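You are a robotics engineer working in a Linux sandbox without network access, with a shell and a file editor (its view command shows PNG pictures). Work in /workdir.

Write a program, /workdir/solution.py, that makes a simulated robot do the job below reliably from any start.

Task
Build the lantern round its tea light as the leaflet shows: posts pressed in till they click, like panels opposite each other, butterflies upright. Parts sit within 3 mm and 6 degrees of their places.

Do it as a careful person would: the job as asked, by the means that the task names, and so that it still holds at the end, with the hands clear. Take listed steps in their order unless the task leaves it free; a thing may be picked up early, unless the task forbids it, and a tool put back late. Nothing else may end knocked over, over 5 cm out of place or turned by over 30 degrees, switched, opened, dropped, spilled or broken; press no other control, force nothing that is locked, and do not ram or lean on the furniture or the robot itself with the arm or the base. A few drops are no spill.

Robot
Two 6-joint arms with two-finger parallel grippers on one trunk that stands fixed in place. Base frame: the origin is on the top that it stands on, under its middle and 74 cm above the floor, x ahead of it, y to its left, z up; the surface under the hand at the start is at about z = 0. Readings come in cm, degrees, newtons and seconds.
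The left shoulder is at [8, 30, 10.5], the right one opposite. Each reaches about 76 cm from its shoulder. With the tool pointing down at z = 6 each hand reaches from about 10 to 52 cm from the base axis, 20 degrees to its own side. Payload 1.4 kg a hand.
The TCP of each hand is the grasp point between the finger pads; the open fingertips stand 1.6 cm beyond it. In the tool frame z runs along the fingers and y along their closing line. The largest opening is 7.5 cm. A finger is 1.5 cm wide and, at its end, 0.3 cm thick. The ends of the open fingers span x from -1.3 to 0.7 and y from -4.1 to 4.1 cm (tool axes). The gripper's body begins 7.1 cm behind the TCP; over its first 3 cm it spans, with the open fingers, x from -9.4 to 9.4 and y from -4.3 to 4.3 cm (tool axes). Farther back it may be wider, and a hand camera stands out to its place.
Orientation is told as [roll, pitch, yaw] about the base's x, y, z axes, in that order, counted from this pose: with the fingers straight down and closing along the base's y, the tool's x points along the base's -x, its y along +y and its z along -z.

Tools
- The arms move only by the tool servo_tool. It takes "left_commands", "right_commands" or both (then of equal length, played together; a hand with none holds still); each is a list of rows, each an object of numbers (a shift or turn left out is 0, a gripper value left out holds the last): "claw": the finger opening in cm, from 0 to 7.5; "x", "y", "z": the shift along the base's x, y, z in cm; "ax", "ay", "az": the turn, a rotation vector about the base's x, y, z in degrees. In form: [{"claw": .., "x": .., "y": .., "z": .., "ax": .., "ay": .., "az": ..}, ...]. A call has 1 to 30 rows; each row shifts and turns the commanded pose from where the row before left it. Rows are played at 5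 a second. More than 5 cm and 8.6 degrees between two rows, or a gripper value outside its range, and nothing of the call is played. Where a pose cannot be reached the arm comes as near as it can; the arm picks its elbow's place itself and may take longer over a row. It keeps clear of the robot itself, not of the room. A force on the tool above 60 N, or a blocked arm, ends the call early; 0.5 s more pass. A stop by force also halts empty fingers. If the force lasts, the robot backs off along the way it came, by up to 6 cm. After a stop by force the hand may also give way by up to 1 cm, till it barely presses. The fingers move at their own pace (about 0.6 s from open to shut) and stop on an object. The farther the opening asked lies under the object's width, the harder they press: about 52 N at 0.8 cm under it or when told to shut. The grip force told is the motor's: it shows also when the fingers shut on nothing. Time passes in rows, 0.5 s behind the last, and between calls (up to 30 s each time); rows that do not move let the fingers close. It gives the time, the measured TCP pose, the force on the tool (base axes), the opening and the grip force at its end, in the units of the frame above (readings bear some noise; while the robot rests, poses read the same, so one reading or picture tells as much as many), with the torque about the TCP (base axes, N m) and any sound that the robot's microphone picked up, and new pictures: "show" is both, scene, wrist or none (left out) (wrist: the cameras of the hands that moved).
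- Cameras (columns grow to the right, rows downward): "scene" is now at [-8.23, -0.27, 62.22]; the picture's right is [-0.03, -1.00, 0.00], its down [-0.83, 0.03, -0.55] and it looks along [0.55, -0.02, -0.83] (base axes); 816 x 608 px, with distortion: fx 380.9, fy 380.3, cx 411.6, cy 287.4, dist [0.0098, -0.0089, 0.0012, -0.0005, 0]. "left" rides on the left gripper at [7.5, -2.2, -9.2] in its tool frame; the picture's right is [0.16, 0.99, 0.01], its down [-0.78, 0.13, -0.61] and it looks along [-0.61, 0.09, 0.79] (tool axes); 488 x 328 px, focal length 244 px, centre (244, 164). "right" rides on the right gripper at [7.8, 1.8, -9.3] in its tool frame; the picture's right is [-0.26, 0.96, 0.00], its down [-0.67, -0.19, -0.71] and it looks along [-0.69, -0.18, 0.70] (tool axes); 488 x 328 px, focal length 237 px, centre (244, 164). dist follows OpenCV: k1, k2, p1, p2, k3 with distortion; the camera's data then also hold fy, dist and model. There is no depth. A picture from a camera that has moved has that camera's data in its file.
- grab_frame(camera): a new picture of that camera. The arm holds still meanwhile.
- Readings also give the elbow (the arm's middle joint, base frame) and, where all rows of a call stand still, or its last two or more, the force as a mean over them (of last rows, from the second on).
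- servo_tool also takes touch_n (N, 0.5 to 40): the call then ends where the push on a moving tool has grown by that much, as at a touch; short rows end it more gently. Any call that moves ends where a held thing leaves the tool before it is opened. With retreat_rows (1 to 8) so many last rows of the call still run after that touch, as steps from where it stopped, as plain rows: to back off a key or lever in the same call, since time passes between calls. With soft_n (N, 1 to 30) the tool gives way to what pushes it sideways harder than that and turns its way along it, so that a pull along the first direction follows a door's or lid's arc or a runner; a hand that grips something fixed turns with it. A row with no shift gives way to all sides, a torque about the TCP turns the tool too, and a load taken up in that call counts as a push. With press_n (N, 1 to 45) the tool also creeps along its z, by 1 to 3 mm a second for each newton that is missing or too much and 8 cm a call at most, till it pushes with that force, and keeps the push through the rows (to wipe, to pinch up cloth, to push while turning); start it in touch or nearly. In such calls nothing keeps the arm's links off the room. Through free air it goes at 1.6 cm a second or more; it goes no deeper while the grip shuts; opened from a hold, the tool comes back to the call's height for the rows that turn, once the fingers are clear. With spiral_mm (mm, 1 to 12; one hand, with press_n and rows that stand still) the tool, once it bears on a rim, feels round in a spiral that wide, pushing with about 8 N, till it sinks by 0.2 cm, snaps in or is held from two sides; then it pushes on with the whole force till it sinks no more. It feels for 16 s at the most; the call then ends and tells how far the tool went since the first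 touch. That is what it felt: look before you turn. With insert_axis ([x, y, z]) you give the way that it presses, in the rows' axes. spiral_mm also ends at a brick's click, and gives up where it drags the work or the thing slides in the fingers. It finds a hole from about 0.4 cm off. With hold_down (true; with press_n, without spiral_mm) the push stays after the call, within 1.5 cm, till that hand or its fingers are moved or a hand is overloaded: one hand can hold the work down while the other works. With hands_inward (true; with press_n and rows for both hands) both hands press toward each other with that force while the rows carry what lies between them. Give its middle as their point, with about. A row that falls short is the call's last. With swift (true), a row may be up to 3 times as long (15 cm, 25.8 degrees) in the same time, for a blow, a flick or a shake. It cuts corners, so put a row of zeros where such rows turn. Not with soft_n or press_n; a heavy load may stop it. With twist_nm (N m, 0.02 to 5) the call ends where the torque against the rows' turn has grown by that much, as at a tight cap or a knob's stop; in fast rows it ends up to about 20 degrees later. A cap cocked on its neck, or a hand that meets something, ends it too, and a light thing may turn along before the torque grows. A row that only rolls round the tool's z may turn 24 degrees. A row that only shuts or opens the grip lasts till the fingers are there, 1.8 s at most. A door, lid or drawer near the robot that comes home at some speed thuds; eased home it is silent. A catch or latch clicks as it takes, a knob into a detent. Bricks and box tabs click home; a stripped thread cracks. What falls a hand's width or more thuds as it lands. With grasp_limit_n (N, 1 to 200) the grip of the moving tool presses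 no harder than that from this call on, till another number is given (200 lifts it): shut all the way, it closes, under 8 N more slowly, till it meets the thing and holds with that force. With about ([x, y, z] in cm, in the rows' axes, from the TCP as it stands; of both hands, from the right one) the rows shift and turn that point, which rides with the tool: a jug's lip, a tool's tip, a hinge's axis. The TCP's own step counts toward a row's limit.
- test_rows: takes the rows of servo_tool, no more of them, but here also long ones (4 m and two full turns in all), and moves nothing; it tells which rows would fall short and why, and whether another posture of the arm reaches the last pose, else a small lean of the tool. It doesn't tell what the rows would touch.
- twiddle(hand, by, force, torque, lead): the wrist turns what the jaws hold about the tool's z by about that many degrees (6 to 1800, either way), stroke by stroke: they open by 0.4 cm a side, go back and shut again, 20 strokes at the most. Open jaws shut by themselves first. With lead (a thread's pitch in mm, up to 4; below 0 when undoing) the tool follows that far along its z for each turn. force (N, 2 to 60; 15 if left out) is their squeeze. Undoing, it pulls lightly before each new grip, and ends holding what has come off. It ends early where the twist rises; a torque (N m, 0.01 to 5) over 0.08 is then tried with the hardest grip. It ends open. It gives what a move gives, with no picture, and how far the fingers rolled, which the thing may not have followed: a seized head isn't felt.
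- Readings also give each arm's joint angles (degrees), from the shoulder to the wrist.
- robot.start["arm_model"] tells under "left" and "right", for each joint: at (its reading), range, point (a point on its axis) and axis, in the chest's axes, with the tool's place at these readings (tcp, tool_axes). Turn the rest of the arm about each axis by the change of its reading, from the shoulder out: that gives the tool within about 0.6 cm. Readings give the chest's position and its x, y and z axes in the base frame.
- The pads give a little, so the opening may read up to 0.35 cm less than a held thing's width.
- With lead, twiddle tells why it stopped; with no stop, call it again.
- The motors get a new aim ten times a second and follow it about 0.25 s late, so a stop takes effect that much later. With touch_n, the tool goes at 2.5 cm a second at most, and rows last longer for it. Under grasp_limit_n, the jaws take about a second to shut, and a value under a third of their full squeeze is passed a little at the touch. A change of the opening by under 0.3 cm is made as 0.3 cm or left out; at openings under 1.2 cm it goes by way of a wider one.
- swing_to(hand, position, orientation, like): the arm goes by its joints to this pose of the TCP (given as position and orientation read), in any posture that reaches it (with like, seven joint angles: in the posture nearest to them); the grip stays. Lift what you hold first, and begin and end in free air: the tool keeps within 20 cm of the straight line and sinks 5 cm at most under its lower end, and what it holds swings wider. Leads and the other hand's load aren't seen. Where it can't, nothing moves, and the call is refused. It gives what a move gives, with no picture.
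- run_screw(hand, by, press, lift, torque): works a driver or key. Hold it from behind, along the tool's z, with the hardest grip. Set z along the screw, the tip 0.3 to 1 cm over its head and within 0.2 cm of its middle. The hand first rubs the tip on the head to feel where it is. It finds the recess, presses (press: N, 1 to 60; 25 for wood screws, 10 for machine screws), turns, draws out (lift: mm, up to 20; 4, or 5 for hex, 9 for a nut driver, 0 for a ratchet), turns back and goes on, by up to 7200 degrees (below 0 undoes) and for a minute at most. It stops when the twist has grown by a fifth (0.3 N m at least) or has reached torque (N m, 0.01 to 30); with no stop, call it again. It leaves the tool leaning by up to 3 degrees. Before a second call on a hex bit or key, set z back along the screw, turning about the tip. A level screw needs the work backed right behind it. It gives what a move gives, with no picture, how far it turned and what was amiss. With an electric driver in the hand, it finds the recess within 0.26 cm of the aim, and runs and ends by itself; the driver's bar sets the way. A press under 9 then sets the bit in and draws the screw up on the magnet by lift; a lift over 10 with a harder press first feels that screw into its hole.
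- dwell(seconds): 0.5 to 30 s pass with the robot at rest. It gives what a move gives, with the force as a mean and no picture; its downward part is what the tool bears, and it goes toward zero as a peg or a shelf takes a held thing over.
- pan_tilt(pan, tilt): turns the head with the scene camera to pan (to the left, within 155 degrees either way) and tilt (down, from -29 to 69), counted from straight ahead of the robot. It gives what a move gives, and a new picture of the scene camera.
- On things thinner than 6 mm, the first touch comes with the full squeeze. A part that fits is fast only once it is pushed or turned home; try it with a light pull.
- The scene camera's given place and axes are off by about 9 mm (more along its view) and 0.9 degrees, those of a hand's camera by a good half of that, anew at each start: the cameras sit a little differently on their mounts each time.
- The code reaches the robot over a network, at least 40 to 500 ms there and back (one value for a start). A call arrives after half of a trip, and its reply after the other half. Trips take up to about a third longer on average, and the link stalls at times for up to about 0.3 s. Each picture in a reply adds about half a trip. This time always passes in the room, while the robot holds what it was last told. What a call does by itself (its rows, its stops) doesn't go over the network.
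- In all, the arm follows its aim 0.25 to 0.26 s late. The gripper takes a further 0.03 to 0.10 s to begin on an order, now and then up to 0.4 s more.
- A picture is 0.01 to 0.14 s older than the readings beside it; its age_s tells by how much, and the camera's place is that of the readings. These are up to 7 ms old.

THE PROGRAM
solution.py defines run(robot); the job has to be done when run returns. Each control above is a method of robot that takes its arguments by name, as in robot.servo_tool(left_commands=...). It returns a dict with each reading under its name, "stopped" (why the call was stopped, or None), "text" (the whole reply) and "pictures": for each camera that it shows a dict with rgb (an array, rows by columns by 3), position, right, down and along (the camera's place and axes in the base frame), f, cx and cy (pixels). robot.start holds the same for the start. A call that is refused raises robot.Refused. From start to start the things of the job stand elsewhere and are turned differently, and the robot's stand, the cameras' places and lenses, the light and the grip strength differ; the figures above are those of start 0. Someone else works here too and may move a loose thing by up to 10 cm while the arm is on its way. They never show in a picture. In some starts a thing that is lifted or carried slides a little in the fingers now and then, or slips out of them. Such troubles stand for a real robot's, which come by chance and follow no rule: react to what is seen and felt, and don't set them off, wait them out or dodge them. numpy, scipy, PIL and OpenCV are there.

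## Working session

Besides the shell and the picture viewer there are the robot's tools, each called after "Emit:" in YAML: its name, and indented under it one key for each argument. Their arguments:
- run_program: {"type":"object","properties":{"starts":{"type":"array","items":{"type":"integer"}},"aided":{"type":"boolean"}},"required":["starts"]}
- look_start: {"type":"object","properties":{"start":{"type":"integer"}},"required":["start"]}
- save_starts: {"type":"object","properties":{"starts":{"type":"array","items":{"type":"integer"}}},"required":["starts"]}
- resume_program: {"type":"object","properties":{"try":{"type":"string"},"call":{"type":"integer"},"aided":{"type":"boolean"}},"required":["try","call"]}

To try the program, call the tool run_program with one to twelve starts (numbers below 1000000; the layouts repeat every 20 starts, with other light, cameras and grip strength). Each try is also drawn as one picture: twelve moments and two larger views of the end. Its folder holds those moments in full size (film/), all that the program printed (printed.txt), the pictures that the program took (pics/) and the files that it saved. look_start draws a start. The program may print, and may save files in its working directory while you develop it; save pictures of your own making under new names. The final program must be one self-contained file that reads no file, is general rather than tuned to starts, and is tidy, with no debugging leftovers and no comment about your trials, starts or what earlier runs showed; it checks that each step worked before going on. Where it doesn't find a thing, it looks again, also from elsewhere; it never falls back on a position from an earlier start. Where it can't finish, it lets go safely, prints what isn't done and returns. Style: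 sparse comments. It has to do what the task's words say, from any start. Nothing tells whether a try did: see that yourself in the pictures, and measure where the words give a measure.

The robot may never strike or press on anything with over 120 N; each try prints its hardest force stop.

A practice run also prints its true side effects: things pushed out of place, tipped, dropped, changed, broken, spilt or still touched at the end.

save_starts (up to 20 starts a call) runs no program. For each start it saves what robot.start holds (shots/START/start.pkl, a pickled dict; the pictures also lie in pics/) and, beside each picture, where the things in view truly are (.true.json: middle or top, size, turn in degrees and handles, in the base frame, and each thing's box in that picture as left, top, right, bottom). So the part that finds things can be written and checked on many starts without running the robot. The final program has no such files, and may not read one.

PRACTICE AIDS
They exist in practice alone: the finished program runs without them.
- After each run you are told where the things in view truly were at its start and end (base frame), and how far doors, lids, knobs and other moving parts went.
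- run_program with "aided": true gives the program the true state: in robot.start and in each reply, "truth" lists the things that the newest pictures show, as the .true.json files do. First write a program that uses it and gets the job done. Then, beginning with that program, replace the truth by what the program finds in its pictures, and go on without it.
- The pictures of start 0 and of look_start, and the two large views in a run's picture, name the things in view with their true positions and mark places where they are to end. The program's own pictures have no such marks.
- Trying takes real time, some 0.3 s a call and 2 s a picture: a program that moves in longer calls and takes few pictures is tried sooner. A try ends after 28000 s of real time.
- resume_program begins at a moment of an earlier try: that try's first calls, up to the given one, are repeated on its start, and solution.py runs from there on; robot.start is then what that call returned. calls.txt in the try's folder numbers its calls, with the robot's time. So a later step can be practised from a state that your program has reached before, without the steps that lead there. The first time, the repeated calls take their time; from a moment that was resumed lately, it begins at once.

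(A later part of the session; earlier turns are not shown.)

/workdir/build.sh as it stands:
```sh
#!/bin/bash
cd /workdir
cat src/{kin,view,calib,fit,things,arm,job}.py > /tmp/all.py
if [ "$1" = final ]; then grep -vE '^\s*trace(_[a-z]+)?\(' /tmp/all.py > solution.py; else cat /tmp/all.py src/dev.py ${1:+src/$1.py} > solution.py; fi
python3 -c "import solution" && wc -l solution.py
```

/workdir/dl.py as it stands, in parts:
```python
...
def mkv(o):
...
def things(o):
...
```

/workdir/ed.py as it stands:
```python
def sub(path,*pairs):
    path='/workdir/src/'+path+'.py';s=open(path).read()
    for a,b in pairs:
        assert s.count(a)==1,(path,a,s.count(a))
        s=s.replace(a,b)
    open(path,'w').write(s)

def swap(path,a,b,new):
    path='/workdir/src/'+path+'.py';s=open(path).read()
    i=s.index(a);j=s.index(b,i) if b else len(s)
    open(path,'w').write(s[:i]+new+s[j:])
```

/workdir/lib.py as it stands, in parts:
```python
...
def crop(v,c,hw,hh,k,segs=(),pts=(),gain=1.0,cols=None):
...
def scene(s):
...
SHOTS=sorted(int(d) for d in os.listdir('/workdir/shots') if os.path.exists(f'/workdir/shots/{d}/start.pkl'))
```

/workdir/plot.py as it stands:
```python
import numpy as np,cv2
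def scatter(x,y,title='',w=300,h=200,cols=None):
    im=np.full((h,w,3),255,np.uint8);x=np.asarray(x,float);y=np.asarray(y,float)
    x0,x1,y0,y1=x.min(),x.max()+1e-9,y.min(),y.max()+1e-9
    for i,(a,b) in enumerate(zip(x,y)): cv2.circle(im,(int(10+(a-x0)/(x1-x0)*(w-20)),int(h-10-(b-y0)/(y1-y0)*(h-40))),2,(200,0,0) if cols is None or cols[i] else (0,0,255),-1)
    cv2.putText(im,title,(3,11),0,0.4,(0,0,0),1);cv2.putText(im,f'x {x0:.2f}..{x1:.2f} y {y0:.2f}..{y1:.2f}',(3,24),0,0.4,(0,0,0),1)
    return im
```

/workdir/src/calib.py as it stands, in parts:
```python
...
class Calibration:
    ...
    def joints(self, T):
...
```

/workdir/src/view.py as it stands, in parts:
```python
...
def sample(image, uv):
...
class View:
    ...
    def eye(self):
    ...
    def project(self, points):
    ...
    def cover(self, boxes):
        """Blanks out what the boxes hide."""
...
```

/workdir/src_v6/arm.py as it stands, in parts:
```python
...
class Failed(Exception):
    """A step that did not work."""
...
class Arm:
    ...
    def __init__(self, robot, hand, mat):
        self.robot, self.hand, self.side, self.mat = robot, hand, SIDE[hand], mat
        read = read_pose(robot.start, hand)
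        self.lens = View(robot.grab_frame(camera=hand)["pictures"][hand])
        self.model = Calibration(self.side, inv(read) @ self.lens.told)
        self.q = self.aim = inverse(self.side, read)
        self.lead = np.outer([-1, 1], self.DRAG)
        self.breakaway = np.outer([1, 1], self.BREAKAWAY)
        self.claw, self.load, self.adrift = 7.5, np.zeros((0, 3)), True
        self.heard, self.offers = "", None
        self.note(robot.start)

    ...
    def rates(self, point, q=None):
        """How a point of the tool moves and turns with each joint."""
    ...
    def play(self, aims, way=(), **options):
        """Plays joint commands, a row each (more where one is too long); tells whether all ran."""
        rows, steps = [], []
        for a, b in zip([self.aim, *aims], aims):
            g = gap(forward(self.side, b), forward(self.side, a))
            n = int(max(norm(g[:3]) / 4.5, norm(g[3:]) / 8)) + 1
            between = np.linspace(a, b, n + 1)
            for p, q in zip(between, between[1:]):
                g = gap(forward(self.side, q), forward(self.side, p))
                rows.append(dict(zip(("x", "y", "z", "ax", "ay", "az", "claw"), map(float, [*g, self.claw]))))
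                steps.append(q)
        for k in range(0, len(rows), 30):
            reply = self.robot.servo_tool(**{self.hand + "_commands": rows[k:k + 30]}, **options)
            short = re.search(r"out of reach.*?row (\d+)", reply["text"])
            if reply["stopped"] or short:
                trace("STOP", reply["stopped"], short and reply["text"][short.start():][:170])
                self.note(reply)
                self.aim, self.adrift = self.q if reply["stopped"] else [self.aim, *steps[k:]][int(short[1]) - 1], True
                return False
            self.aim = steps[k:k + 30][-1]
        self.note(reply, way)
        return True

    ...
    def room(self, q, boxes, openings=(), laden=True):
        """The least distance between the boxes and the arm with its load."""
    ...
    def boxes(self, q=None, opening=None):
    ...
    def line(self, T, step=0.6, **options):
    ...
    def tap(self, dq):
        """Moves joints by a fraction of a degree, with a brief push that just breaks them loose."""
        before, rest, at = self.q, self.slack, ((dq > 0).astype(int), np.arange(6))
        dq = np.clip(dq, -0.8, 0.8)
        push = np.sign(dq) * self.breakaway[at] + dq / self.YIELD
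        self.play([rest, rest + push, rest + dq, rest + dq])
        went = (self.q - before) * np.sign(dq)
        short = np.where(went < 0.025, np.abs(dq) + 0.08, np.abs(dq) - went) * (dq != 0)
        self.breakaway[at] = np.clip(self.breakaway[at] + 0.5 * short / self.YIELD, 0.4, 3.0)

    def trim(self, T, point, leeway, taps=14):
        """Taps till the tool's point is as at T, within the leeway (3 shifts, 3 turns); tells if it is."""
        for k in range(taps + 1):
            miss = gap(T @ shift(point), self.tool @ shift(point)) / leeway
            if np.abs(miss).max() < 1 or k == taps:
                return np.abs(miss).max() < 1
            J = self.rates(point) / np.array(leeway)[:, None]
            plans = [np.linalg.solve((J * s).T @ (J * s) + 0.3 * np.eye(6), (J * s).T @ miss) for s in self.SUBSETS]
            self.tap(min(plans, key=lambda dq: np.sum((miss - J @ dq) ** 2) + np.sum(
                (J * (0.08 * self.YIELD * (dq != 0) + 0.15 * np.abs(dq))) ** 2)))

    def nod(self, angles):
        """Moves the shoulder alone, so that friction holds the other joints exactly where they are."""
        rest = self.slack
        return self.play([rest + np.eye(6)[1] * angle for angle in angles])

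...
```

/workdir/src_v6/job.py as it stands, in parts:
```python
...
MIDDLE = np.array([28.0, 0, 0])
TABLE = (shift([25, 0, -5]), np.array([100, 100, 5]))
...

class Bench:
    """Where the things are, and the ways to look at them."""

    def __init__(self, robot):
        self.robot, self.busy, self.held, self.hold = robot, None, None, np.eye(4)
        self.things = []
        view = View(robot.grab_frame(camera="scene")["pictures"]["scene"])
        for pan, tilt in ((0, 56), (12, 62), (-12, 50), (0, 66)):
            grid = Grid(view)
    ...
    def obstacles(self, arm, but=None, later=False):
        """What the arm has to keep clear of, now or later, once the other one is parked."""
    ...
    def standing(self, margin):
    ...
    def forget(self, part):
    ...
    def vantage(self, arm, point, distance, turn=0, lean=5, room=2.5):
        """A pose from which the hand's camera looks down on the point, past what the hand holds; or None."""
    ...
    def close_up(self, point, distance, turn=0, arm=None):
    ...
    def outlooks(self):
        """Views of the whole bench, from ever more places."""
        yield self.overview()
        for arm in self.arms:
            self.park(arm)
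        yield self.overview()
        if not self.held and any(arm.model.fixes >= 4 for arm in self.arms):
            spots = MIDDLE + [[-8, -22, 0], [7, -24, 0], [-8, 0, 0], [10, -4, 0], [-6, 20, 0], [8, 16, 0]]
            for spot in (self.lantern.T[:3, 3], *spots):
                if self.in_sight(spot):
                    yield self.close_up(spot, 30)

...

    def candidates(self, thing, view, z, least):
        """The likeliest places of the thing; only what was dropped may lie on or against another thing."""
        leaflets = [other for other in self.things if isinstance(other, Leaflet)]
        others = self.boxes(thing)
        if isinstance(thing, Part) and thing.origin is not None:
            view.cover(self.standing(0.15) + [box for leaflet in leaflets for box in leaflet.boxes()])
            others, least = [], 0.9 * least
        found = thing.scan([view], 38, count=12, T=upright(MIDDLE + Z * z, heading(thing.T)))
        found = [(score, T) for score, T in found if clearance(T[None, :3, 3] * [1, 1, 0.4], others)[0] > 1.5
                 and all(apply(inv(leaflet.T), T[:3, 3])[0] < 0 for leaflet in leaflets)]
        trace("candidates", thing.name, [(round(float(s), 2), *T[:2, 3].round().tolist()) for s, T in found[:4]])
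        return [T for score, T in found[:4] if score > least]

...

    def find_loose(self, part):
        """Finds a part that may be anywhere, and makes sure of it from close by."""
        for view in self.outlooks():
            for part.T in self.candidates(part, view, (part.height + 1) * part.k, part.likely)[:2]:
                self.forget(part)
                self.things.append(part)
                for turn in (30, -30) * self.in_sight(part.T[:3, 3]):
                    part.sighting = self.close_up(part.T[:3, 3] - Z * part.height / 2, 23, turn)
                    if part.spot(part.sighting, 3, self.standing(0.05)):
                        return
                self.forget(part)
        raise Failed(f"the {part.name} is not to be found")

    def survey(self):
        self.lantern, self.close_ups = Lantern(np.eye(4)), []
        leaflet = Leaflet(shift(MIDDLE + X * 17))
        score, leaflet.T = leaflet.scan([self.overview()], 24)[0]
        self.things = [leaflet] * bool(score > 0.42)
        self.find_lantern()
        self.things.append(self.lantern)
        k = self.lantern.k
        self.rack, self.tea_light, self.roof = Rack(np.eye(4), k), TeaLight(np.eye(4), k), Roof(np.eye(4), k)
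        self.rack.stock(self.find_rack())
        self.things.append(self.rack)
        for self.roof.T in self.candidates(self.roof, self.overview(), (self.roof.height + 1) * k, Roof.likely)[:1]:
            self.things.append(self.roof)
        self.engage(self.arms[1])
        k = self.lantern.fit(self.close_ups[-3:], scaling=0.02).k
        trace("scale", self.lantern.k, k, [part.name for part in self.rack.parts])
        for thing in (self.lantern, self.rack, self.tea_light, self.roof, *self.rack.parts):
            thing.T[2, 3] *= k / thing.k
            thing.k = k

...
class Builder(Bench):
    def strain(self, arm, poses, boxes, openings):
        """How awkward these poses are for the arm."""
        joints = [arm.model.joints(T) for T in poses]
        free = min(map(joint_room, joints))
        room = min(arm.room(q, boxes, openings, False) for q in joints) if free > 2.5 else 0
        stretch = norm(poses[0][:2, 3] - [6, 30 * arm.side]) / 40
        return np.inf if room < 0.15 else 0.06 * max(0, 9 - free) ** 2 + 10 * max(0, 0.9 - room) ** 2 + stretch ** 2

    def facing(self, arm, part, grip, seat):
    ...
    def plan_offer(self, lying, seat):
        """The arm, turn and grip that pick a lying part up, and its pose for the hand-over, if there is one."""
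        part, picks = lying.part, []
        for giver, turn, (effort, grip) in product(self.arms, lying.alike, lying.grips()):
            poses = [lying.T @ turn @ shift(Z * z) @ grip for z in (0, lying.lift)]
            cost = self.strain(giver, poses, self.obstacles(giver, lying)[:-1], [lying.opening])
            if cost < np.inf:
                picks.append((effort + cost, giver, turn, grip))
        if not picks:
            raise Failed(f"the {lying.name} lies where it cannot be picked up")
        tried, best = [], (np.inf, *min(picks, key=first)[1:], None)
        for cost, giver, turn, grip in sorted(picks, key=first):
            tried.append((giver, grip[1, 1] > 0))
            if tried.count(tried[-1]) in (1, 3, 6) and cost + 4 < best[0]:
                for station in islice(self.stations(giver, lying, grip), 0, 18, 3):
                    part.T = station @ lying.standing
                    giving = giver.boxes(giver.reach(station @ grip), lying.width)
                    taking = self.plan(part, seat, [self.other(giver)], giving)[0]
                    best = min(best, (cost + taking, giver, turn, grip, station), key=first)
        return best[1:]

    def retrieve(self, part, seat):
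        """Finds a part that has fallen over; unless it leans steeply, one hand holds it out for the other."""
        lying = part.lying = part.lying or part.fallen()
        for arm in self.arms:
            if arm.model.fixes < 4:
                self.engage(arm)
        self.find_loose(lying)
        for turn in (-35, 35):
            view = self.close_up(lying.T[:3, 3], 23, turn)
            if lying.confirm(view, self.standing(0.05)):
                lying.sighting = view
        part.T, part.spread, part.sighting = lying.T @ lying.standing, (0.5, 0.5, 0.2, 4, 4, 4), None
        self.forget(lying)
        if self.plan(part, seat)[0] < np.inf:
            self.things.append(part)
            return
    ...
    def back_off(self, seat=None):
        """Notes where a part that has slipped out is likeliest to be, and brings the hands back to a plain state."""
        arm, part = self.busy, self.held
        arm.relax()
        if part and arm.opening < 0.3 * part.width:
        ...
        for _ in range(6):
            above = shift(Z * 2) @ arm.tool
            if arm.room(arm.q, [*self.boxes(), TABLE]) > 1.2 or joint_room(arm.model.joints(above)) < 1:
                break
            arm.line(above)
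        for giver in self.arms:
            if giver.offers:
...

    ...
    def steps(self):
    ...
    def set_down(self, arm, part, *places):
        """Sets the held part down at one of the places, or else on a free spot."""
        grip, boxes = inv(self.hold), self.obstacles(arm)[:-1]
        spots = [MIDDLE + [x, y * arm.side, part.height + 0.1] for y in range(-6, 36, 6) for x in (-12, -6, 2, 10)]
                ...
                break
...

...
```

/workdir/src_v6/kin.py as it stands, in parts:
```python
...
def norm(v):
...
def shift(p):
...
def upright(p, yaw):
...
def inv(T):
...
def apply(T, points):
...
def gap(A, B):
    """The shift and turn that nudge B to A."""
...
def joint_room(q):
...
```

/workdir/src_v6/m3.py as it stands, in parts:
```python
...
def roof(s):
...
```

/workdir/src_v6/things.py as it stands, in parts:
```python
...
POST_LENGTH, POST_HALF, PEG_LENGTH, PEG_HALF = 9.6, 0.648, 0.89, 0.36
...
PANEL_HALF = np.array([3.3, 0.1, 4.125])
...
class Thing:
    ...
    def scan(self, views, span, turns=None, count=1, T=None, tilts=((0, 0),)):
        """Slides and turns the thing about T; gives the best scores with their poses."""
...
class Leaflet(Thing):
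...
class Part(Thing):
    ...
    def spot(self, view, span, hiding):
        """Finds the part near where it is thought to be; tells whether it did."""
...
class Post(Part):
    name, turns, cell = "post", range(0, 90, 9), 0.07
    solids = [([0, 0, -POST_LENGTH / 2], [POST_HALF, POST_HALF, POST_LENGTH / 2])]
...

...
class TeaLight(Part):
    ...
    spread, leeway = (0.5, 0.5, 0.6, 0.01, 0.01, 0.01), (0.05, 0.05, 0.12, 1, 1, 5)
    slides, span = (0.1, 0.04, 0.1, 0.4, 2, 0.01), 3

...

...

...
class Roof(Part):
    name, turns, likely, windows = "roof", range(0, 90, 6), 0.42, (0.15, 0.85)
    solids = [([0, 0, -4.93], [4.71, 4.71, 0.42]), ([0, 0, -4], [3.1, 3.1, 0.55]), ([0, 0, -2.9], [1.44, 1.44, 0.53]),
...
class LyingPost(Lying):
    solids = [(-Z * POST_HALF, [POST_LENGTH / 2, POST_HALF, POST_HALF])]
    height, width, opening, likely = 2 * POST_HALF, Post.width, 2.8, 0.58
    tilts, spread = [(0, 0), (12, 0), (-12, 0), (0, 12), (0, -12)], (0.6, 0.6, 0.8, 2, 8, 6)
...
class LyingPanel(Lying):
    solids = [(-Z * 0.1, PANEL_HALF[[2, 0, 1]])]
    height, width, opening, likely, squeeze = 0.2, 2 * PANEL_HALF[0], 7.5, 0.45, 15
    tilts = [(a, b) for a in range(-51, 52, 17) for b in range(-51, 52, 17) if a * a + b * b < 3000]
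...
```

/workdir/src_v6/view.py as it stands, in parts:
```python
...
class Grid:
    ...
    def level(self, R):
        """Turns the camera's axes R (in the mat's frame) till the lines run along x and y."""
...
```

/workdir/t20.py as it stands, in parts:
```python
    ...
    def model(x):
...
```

View /workdir/v/a.png

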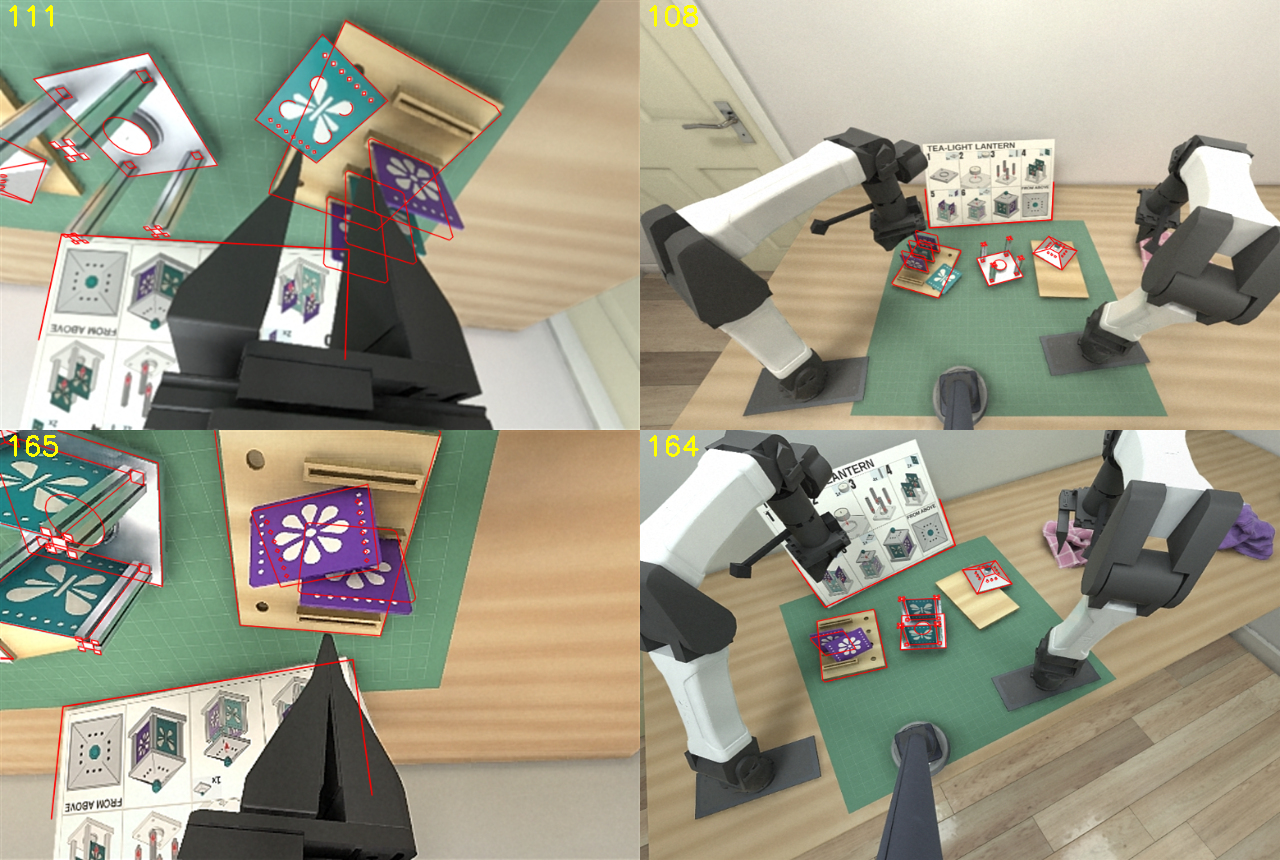

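```bash
cd /workdir; cat t41.py; sed -n 1,40p t26.py
```

```text
from t26 import *
def one(a):
    s,n=a;rng=np.random.default_rng(s*100+n);b,k=setup(s);parts=b.rack.parts;kind=n%2
    b.things.remove(b.tea_light);b.tea_light.T=b.lantern.T@shift(Z*2.91*k);b.lantern.parts.append(b.tea_light)
    seats=sorted([shift((c*SOCKET+Z*POST_TOP)*k) for c in CORNERS],key=lambda T:-norm((b.lantern.T@T)[:2,3]-[0,20]))
    posts=[p for p in parts if p.name=='post'];rng.shuffle(posts);m=4 if kind else rng.integers(4)
    for p,T in list(zip(posts,seats))[:m]: parts.remove(p);p.T=b.lantern.T@T;b.lantern.parts.append(p)
    if kind: part=parts[rng.integers(4)];seat=upright([0,0,0],90*rng.integers(4))@shift(np.array([0,SOCKET,9.66])*k)
    else: part,seat=posts[m],seats[m]
    parts.remove(part);L=part.fallen()
    for _ in range(999):
        u=rng.random();c=(part.T*u+b.lantern.T*(1-u))[:2,3]+rng.normal(0,6,2);L.T=upright([*c,L.height*k],rng.uniform(0,360))
        if clearance(apply(L.T,L.outline()),b.boxes()+b.arms[0].mast).min()>0.5: break
    b.things.append(L);b.busy=b.arms[0];t=time.time();o=f"{s} {part.name[:4]} {c.round()} {heading(L.T):.0f}: "
    try: g,_,grip,st=b.plan_offer(L,seat);o+=f"{g.hand[0]}{int(grip[1,1])} {np.degrees(np.arcsin(grip[0,2])):.0f} {st[:3,3]} {np.degrees(np.arcsin(st[2,0])):.0f}"
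    except Failed:
        o+='FAIL '+' '.join(f"{a.hand[0]}:pick{int(min(b.strain(a,[L.T@tu@g],b.obstacles(a,L)[:-1],[L.opening]) for tu in L.alike for e,g in L.grips())<99)},put{int(any(b.facing(a,part,g,seat)[0]<99 for e,g in part.grips()))}" for a in b.arms)
    return o+f" {time.time()-t:.0f}s"
if __name__=='__main__':
    R=Pool(2).map(one,[(s,n) for s in SHOTS if s<20 for n in range(int(sys.argv[1]))],1)
    print('\n'.join(r for r in R if 'FAIL' in r or len(sys.argv)>2));print(sum('FAIL' in r for r in R),len(R))
from lib import *
from multiprocessing import Pool
cv2.setNumThreads(1)
class Fake:
    def __init__(s,st): s.start=st
    def grab_frame(s,camera): return s.start
def setup(s):
    st=pickle.load(open(f'shots/{s}/start.pkl','rb'));b=Builder(Fake(st));T=json.load(open(f'shots/{s}/pics/000_scene.true.json'))['things']
    z0=T[0]['foot_top_z'][0];k=T[0]['size'][0]/10;b.lantern=Lantern(upright([*T[0]['centre'][:2],0],T[0]['yaw']),k);parts=[]
    for a in b.arms: a.model.x[14]=-z0;a.q=inverse(a.side,tool_pose([26, 44 * a.side, 17], 30 * a.side, 12))
    for t in T:
        if 'yaw' not in t: continue
        P=upright([*t['centre'][:2],t['foot_top_z'][1]-z0],t['yaw']);n=t['name']
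        if n.endswith('post'): parts.append(Post(P,k))
        if n.endswith('panel'): parts.append(Panel(P,k,n.split()[0]))
        if n.endswith('light'): b.tea_light=TeaLight(P,k)
        if n=='lantern roof': b.roof=Roof(P,k)
        if n.endswith('rack'): b.rack=Rack(P@shift(-Z*2.2*k),k)
        if n.endswith('leaflet'): leaf=Leaflet(upright([*t['centre'][:2],0],t['yaw']+90)@shift([-t['size'][1]/2,0,0]))
    b.rack.parts=parts;b.things=[b.lantern,b.rack,b.tea_light,b.roof,leaf]
    return b,k
def f(p): return '---' if len(p)==1 else f"{p[1].hand[0]}{p[0]:.1f}/{np.degrees(np.arcsin(p[3][0,2])):.0f}"
def g(b,q,p): return f(p)+('' if len(p)==1 else f"/{-apply(p[3],PAD)[2]:.0f}")
def one(s):
    b,k=setup(s);parts=b.rack.parts;tea,roof=b.tea_light,b.roof;o=f'{s:2d}';t0=time.time()
    def put(part,p,seat):
        for g in (b.things,b.rack.parts):
            if part in g: g.remove(part)
        part.T=b.lantern.T@seat;b.lantern.parts.append(part);b.busy=p[1]
    b.busy=b.arms[1];p=b.plan(tea,shift(Z*2.91*k));o+=' tea '+f(p)+''.join('-' if b.vantage(a,tea.T[:3,3],23) is None else '+' for a in b.arms)
    if len(p)>1: put(tea,p,shift(Z*2.91*k))
    seats=sorted([shift((c*SOCKET+Z*POST_TOP)*k) for c in CORNERS],key=lambda T:-norm((b.lantern.T@T)[:2,3]-[6,30]));o+=' posts';b.busy=b.arms[0]
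    for seat in seats:
        p,part=min(((b.plan(q,seat),q) for q in parts if q.name=='post'),key=lambda x:x[0][0]);o+=f(p)[0];put(part,p,seat)
    pan=sorted(parts,key=lambda p:p.T[0,3]);b.busy=b.arms[0]
    for yaw in (0,180,90,270): o+=' |'+' '.join(g(b,q,b.plan(q,upright([0,0,0],yaw)@shift(np.array([0,SOCKET,9.66])*k))) for q in (pan[0],pan[3]))
    b.busy=b.arms[1]
    return o+' roof '+f(b.plan(roof,shift(Z*14.75*k)))
if __name__=='__main__':
    for o in Pool(2).imap(one,[int(a) for a in sys.argv[1:]] or [s for s in SHOTS if s<20]): print(o)
```

```bash
cd /workdir; cat > e2.py <<'E'
from ed import *
sub('arm',('self.heard, self.offers = "", None','self.heard, self.offers, self.refused = "", None, []'),
('''                self.aim, self.adrift = self.q if reply["stopped"] else [self.aim, *steps[k:]][int(short[1]) - 1], True
''','''                self.aim = self.q if reply["stopped"] else [self.aim, *steps[k:]][int(short[1]) - 1]
                self.refused += [self.q] * bool(short)
                self.adrift = True
'''),
('''        self.play([rest, rest + push, rest + dq, rest + dq])
''','''        if not self.play([rest, rest + push, rest + dq, rest + dq]):
            return False
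'''),
('''0.5 * short / self.YIELD, 0.4, 3.0)
''','''0.5 * short / self.YIELD, 0.4, 3.0)
        return True
'''))
swap('arm','    def trim(','    def nod(','''    def trim(self, T, point, leeway):
        """Taps till the tool's point is as at T, within the leeway (3 shifts, 3 turns)."""
        def expected_miss(dq):
            scatter = 0.08 * self.YIELD * (dq != 0) + 0.15 * np.abs(dq)
            return np.sum((miss - J @ dq) ** 2) + np.sum((J * scatter) ** 2)

        for _ in range(14):
            miss = gap(T @ shift(point), self.tool @ shift(point)) / leeway
            J = self.rates(point) / np.array(leeway)[:, None]
            plans = [np.linalg.solve((J * s).T @ (J * s) + 0.3 * np.eye(6), (J * s).T @ miss) for s in self.SUBSETS]
            if np.abs(miss).max() < 1 or not self.tap(min(plans, key=expected_miss)):
                return

''')
swap('job','                if self.in_sight(spot):','    def candidates(','''                if self.in_sight(spot, 30):
                    yield self.close_up(spot, 30)

    def in_sight(self, point, distance, turn=0):
        return any(self.vantage(arm, point, distance, turn) is not None for arm in self.free_arms)

''')
swap('job','    def find_loose(','    def survey(','''    def find_loose(self, *guises):
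        """Finds a part that may be anywhere, makes sure of it from close by, and gives the guise that fits."""
        for view in self.outlooks():
            for part in guises:
                for part.T in self.candidates(part, view, part.level * part.k, part.likely)[:2]:
                    self.forget(part)
                    self.things.append(part)
                    middle = part.T[:3, 3] - Z * min(part.height / 2, 2.7)
                    for turn in (30, -30):
                        if self.in_sight(middle, 23, turn):
                            part.sighting = self.close_up(middle, 23, turn)
                            if part.spot(part.sighting, 3, self.standing(0.05)):
                                return part
                    self.forget(part)
        raise Failed(f"the {guises[0].name} is not to be found")

''')
sub('job',('(self.roof.height + 1) * k, Roof.likely','Roof.level * k, Roof.likely'),
('''        return np.inf if room < 0.15 else 0.06 * max(0, 9 - free) ** 2 + 10 * max(0, 0.9 - room) ** 2 + stretch ** 2
''','''        refusals = sum(np.exp(-(norm(joints[0] - q) / 10) ** 2) for q in arm.refused)
        cost = 0.06 * max(0, 9 - free) ** 2 + 10 * max(0, 0.9 - room) ** 2 + stretch ** 2 + refusals
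        return np.inf if room < 0.15 else cost
'''),
('''        part, picks = lying.part, []
''','''        part, picks, level = lying.part, [], lying.T[2, 3] - lying.height + 0.3
'''),
('''            cost = self.strain(giver, poses, self.obstacles(giver, lying)[:-1], [lying.opening])
''','''            cost = self.strain(giver, poses, above(self.obstacles(giver, lying), level), [lying.opening])
'''),
('''        self.find_loose(lying)
''','''        if self.find_loose(lying, *[part] * isinstance(part, Post)) is part:
            return
'''),
('grip, boxes = inv(self.hold), self.obstacles(arm)[:-1]','grip, boxes = inv(self.hold), above(self.obstacles(arm), 0)'),
('''class Bench:''','''def above(boxes, level):
    """The boxes that stand out over the table and over this level."""
    return [(T, half) for T, half in boxes if T[2, 3] + np.abs(T[2, :3]) @ half > max(level, 0.1)]


class Bench:'''),
('''            above = shift(Z * 2) @ arm.tool
            if arm.room(arm.q, [*self.boxes(), TABLE]) > 1.2 or joint_room(arm.model.joints(above)) < 1:
                break
            arm.line(above)
''','''            higher = shift(Z * 2) @ arm.tool
            if arm.room(arm.q, [*self.boxes(), TABLE]) > 1.2 or joint_room(arm.model.joints(higher)) < 1:
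                break
            arm.line(higher)
'''))
sub('things',('name, turns, cell = "post", range(0, 90, 9), 0.07','name, turns, cell, likely, level = "post", range(0, 90, 9), 0.07, 0.6, POST_LENGTH'),
('slides, span = (0.1, 0.04, 0.1, 0.4, 2, 0.01), 3','slides, span, level = (0.1, 0.04, 0.1, 0.4, 2, 0.01), 3, 2.5'),
('name, turns, likely, windows = "roof", range(0, 90, 6), 0.42, (0.15, 0.85)','name, turns, likely, level, windows = "roof", range(0, 90, 6), 0.42, 6.36, (0.15, 0.85)'),
('height, width, opening, likely = 2 * POST_HALF, Post.width, 2.8, 0.58','height, width, opening, likely, level = 2 * POST_HALF, Post.width, 2.8, 0.58, 2.3'),
('height, width, opening, likely, squeeze = 0.2, 2 * PANEL_HALF[0], 7.5, 0.45, 15','height, width, opening, likely, level, squeeze = 0.2, 2 * PANEL_HALF[0], 7.5, 0.45, 1.2, 15'))
E
python3 e2.py; cat dl.py; cat > t48.py <<'E'
from dl import *
for run,ids in (('022_start1',range(40,75)),('022_start2',range(42,51))):
  L=pickle.load(open(f'runs/{run}/log.pkl','rb'))
  for i in ids:
    o=L[i];v=mkv(o);th=things(o);k=th[1].k
    v.cover([b for t in th if isinstance(t,(Part,Leaflet)) and not isinstance(t,Lying) for b in t.boxes(0.15)])
    p=Post(np.eye(4),k);t=time.time();f=p.scan([v],38,count=3,T=upright(MIDDLE+Z*9.6*k,0))
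    print(i,o.get('hand','s')[0],[(round(float(s),2),*T[:2,3].round().tolist()) for s,T in f[:2]],round(time.time()-t,1),end=' | ')
E
python3 t48.py
```

```text
from lib import *
def mkv(o):
    v=mk(o)
    if 'q' in o: T,tool=v.T,v.tool;v.T,v.tool=o['mount'],np.eye(4);v.hand=hand_mask(v,o['open']);v.T,v.tool=T,tool
    return v
def drops(key,pat='019'):
    for r in sorted(glob.glob(f'runs/{pat}_*')):
        L=pickle.load(open(r+'/log.pkl','rb'));z0=[t for o in L for t in o.get('truth') or [] if t['name'].endswith('base')][0]
        for i,t in pickle.load(open(r+'/drops.pkl','rb')):
            if key in t['name'] and i+2<len(L):
                lan=[x for x in L[i]['things'] if x[0]=='Lantern'][0]
                yield r[14:]+':%d'%i,L[i:i+3],t,np.array(t['centre'])-np.r_[z0['centre'][:2],z0['foot_top_z'][0]]+lan[2][:3,3],lan[3]
def things(o):
    out=[]
    for c,n,T,k,w in o['things']:
        t=Panel(T,k,n.split()[-2]) if 'Panel' in c else globals()[c.replace('Lying','')](T,k)
        if 'Lying' in c: t=t.fallen();t.T=T
        t.whole=w;out.append(t)
    return out
def err(L,i,part):
    b=[t for o in L[:i+1] for t in o.get('truth') or [] if t['name'].endswith('base')][-1];lan=[t for t in L[i]['things'] if t[0]=='Lantern'][0]
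    c=apply(part.T,-Z*part.height*part.k/2)-lan[2][:3,3]+np.r_[b['centre'][:2],b['foot_top_z'][0]]
    t=min(L[i]['truth'],key=lambda t:norm(c-t.get('centre',999)));return f"{c-t['centre']} {np.degrees(np.arccos(part.T[2,2])):.0f}/{t['tilt']}"
40 l [(0.83, 21.0, 1.0), (0.37, 20.0, 0.0)] 1.2 | 41 s [(0.72, 21.0, -0.0), (0.33, 4.0, -35.0)] 1.3 | 42 s [(0.7, 21.0, -0.0), (0.32, 3.0, -35.0)] 1.2 | 43 l [(0.83, 21.0, 1.0), (0.36, 20.0, 0.0)] 1.1 | 44 s [(0.35, 4.0, -35.0), (0.34, 17.0, -13.0)] 1.1 | 45 s [(0.7, 21.0, -0.0), (0.33, 4.0, -35.0)] 1.2 | 46 l [(0.8, 20.0, 1.0), (0.38, 20.0, -0.0)] 1.1 | 47 s [(0.71, 21.0, -0.0), (0.37, 10.0, 33.0)] 1.1 | 48 l [(0.83, 21.0, 1.0), (0.37, 20.0, 0.0)] 1.1 | 49 s [(0.72, 21.0, -0.0), (0.35, 21.0, -6.0)] 1.1 | 50 s [(0.7, 21.0, -0.0), (0.31, 7.0, 37.0)] 1.1 | 51 l [(0.62, 21.0, 1.0), (0.39, 20.0, -0.0)] 1.1 | 52 s [(0.71, 21.0, -0.0), (0.33, 4.0, -35.0)] 1.1 | 53 s [(0.7, 21.0, -0.0), (0.33, 7.0, 37.0)] 1.2 | 54 l [(0.73, 21.0, -0.0), (0.35, 22.0, -1.0)] 1.0 | 55 l [(0.62, 21.0, -0.0), (0.34, 20.0, -1.0)] 1.0 | 56 l [(0.8, 21.0, -0.0), (0.35, 20.0, -1.0)] 1.1 | 57 l [(0.82, 21.0, -0.0), (0.35, 20.0, -1.0)] 1.1 | 58 l [(0.61, 21.0, -0.0), (0.39, 6.0, 5.0)] 1.1 | 59 l [(0.34, 22.0, 4.0), (0.33, 22.0, 2.0)] 1.2 | 60 l [(0.46, 21.0, 6.0), (0.35, 21.0, 6.0)] 1.3 | 61 l [(0.81, 21.0, -0.0), (0.34, 22.0, 0.0)] 1.3 | 62 l [(0.82, 21.0, -0.0), (0.53, 22.0, -1.0)] 1.3 | 63 l [(0.84, 21.0, -0.0), (0.49, 22.0, -1.0)] 1.3 | 64 l [(0.83, 21.0, -0.0), (0.44, 22.0, -1.0)] 1.3 | 65 l [(0.82, 21.0, -0.0), (0.37, 22.0, -1.0)] 1.3 | 66 l [(0.83, 21.0, -0.0), (0.38, 22.0, -5.0)] 1.2 | 67 l [(0.83, 21.0, -0.0), (0.45, 22.0, -1.0)] 1.2 | 68 l [(0.59, 21.0, -0.0), (0.36, 20.0, -1.0)] 1.2 | 69 l [(0.77, 21.0, -0.0), (0.39, 20.0, -0.0)] 1.3 | 70 l [(0.28, 20.0,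 2.0), (0.27, 17.0, 2.0)] 1.3 | 71 l [(0.28, 23.0, 10.0), (0.28, 18.0, 1.0)] 1.2 | 72 l [(0.77, 21.0, -0.0), (0.3, 22.0, 0.0)] 1.2 | 73 l [(0.34, 8.0, 3.0), (0.34, 5.0, 8.0)] 1.2 | 74 s [(0.72, 21.0, -0.0), (0.33, 4.0, -35.0)] 1.2 | 42 s [(0.42, 22.0, 3.0), (0.41, 23.0, 3.0)] 1.4 | 43 s [(0.41, 22.0, 3.0), (0.4, 23.0, 3.0)] 1.2 | 44 r [(0.45, 25.0, -4.0), (0.44, 27.0, -4.0)] 1.2 | 45 r [(0.37, 19.0, -4.0), (0.35, 20.0, -6.0)] 1.2 | 46 r [(0.29, 28.0, -38.0), (0.21, 28.0, -21.0)] 1.2 | 47 l [(0.44, 25.0, 4.0), (0.42, 6.0, 1.0)] 1.2 | 48 r [(0.5, 25.0, -1.0), (0.49, 26.0, -2.0)] 1.2 | 49 l [(0.52, 22.0, 10.0), (0.46, 22.0, 10.0)] 1.3 | 50 l [(0.52, 27.0, 7.0), (0.5, 28.0, 6.0)] 1.3 | 
```

```bash
cd /workdir; sed -i 's/range(0, 90, 9), 0.07, 0.6, POST_LENGTH/range(0, 90, 9), 0.07, 0.66, POST_LENGTH/' src/things.py; cat > t49.py <<'E'
from dl import *
def truth(L,i):
    b=[t for o in L[:i+1] for t in o.get('truth') or [] if t['name'].endswith('base')][-1];lan=[t for t in L[i]['things'] if t[0]=='Lantern'][0]
    t=[t for o in L[i:i+12] for t in o.get('truth') or [] if t['name'].endswith('post') and t['tilt']>45][0]
    return np.array(t['centre'])+lan[2][:3,3]-np.r_[b['centre'][:2],b['foot_top_z'][0]],t
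if __name__=='__main__':
  ims=[]
  for run,ids in (('022_start2',(38,39,40,42,44,45,47,48,49,50)),('022_start14',(29,30,31,33,37,39,40,42,43,45))):
    L=pickle.load(open(f'runs/{run}/log.pkl','rb'))
    for i in ids:
        v=mkv(L[i]);c,t=truth(L,i);s=v.f/norm(c-v.eye)*7
        ims.append(cv2.resize(crop(v,v.project(c),s,s,120/s),(240,240)))
    print(c,t)
  cv2.imwrite('v/a.png',np.vstack([np.hstack(ims[i:i+5]) for i in range(0,20,5)]))
E
python3 t49.py
```

```text
[28.25  1.85  2.1 ] {'name': 'grooved post', 'centre': [28.4, 2.8, 2.0], 'size': [1.3, 1.3, 9.4], 'yaw': 52.0, 'tilt': 90, 'foot_top_z': [1.3, 2.6]}
[26.88 -2.01  2.6 ] {'name': 'grooved post', 'centre': [27.8, 1.1, 1.6], 'size': [1.3, 1.3, 9.6], 'yaw': 81.0, 'tilt': 77, 'foot_top_z': [-0.2, 3.4]}
```

View /workdir/v/a.png

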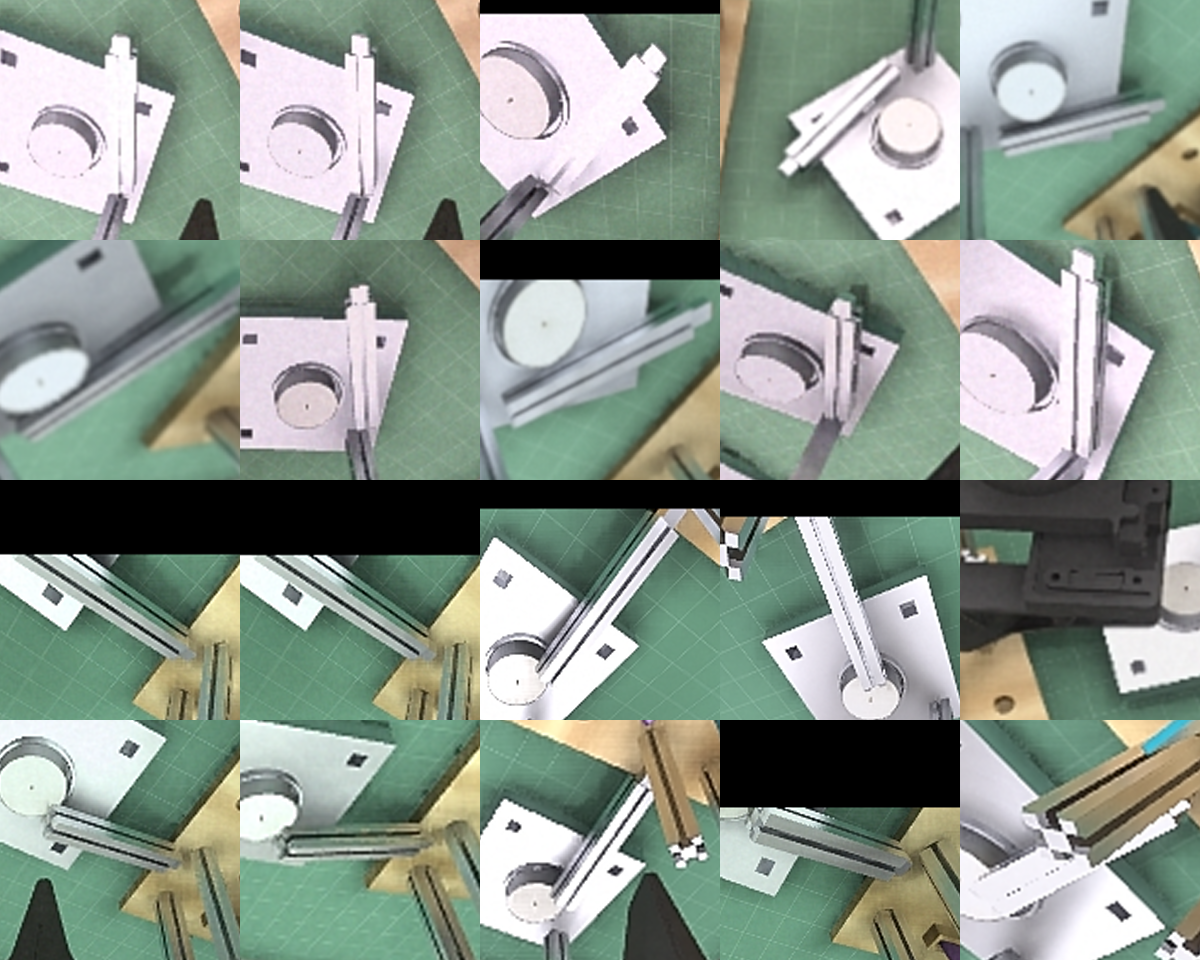

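```bash
cd /workdir; cat > t50.py <<'E'
from lib import *
ims=[];tilts=set()
for s in SHOTS:
    v,T=scene(s);L=Leaflet(shift(MIDDLE+X*17));sc,L.T=L.scan([v],24)[0]
    tilts|={t.get('tilt',0) for t in T if t['name'].endswith('panel')}
    z,y=np.mgrid[28:0:-0.2,20:-20:-0.2];P=apply(L.T@L.LEAN,np.dstack([0*y,y,z]))
    ims.append(sample(v.rgb,v.project(P))[...,::-1].copy())
print(tilts,len(ims))
cv2.imwrite('v/a.png',np.vstack([np.hstack(ims[i:i+7]) for i in range(0,56,7)]))
E
python3 t50.py; time OMP_NUM_THREADS=1 python3 t26.py 1 5 9 | cut -c1-200
```

```text
{0, 3} 56
 1 tea r2.4/3++ postsrrrr |r4.9/16/3 l2.8/22/3 |r4.8/16/3 l6.4/29/3 |r4.2/10/2 l2.8/16/2 |r4.3/10/2 l3.1/22/3 roof r0.8/10
 5 tea r9.4/-31++ postsrrrr |r3.3/16/2 r3.8/22/2 |r3.4/16/2 r3.9/22/2 |r3.6/22/2 r3.8/22/2 |r3.6/16/2 r3.9/22/2 roof r0.6/10
 9 tea r2.5/3++ postsllll |l2.4/22/3 l2.9/22/3 |l3.6/29/2 l4.1/29/2 |l2.4/22/3 l2.9/22/3 |l2.9/22/3 l3.4/22/3 roof r1.2/10
real	0m24.963s
user	0m38.485s
sys	0m0.117s
```

View /workdir/v/a.png

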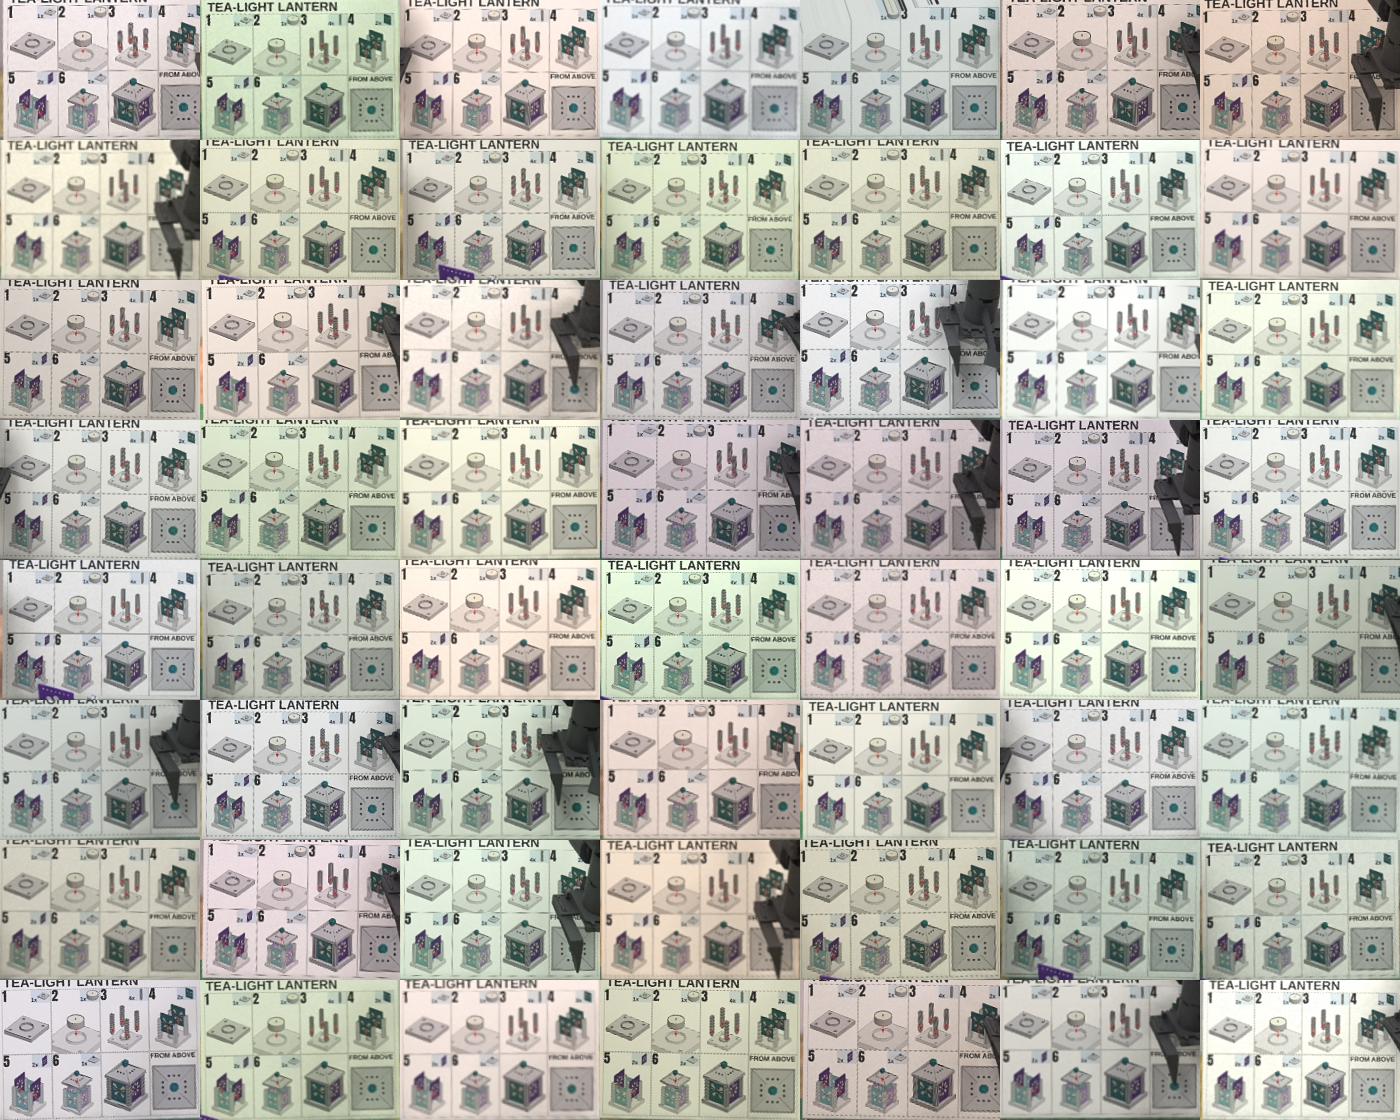

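```bash
cd /workdir; ./build.sh; python3 -m pyflakes solution.py 2>&1 | head
```

```text
2151 solution.py
python3.13: No module named pyflakes
```

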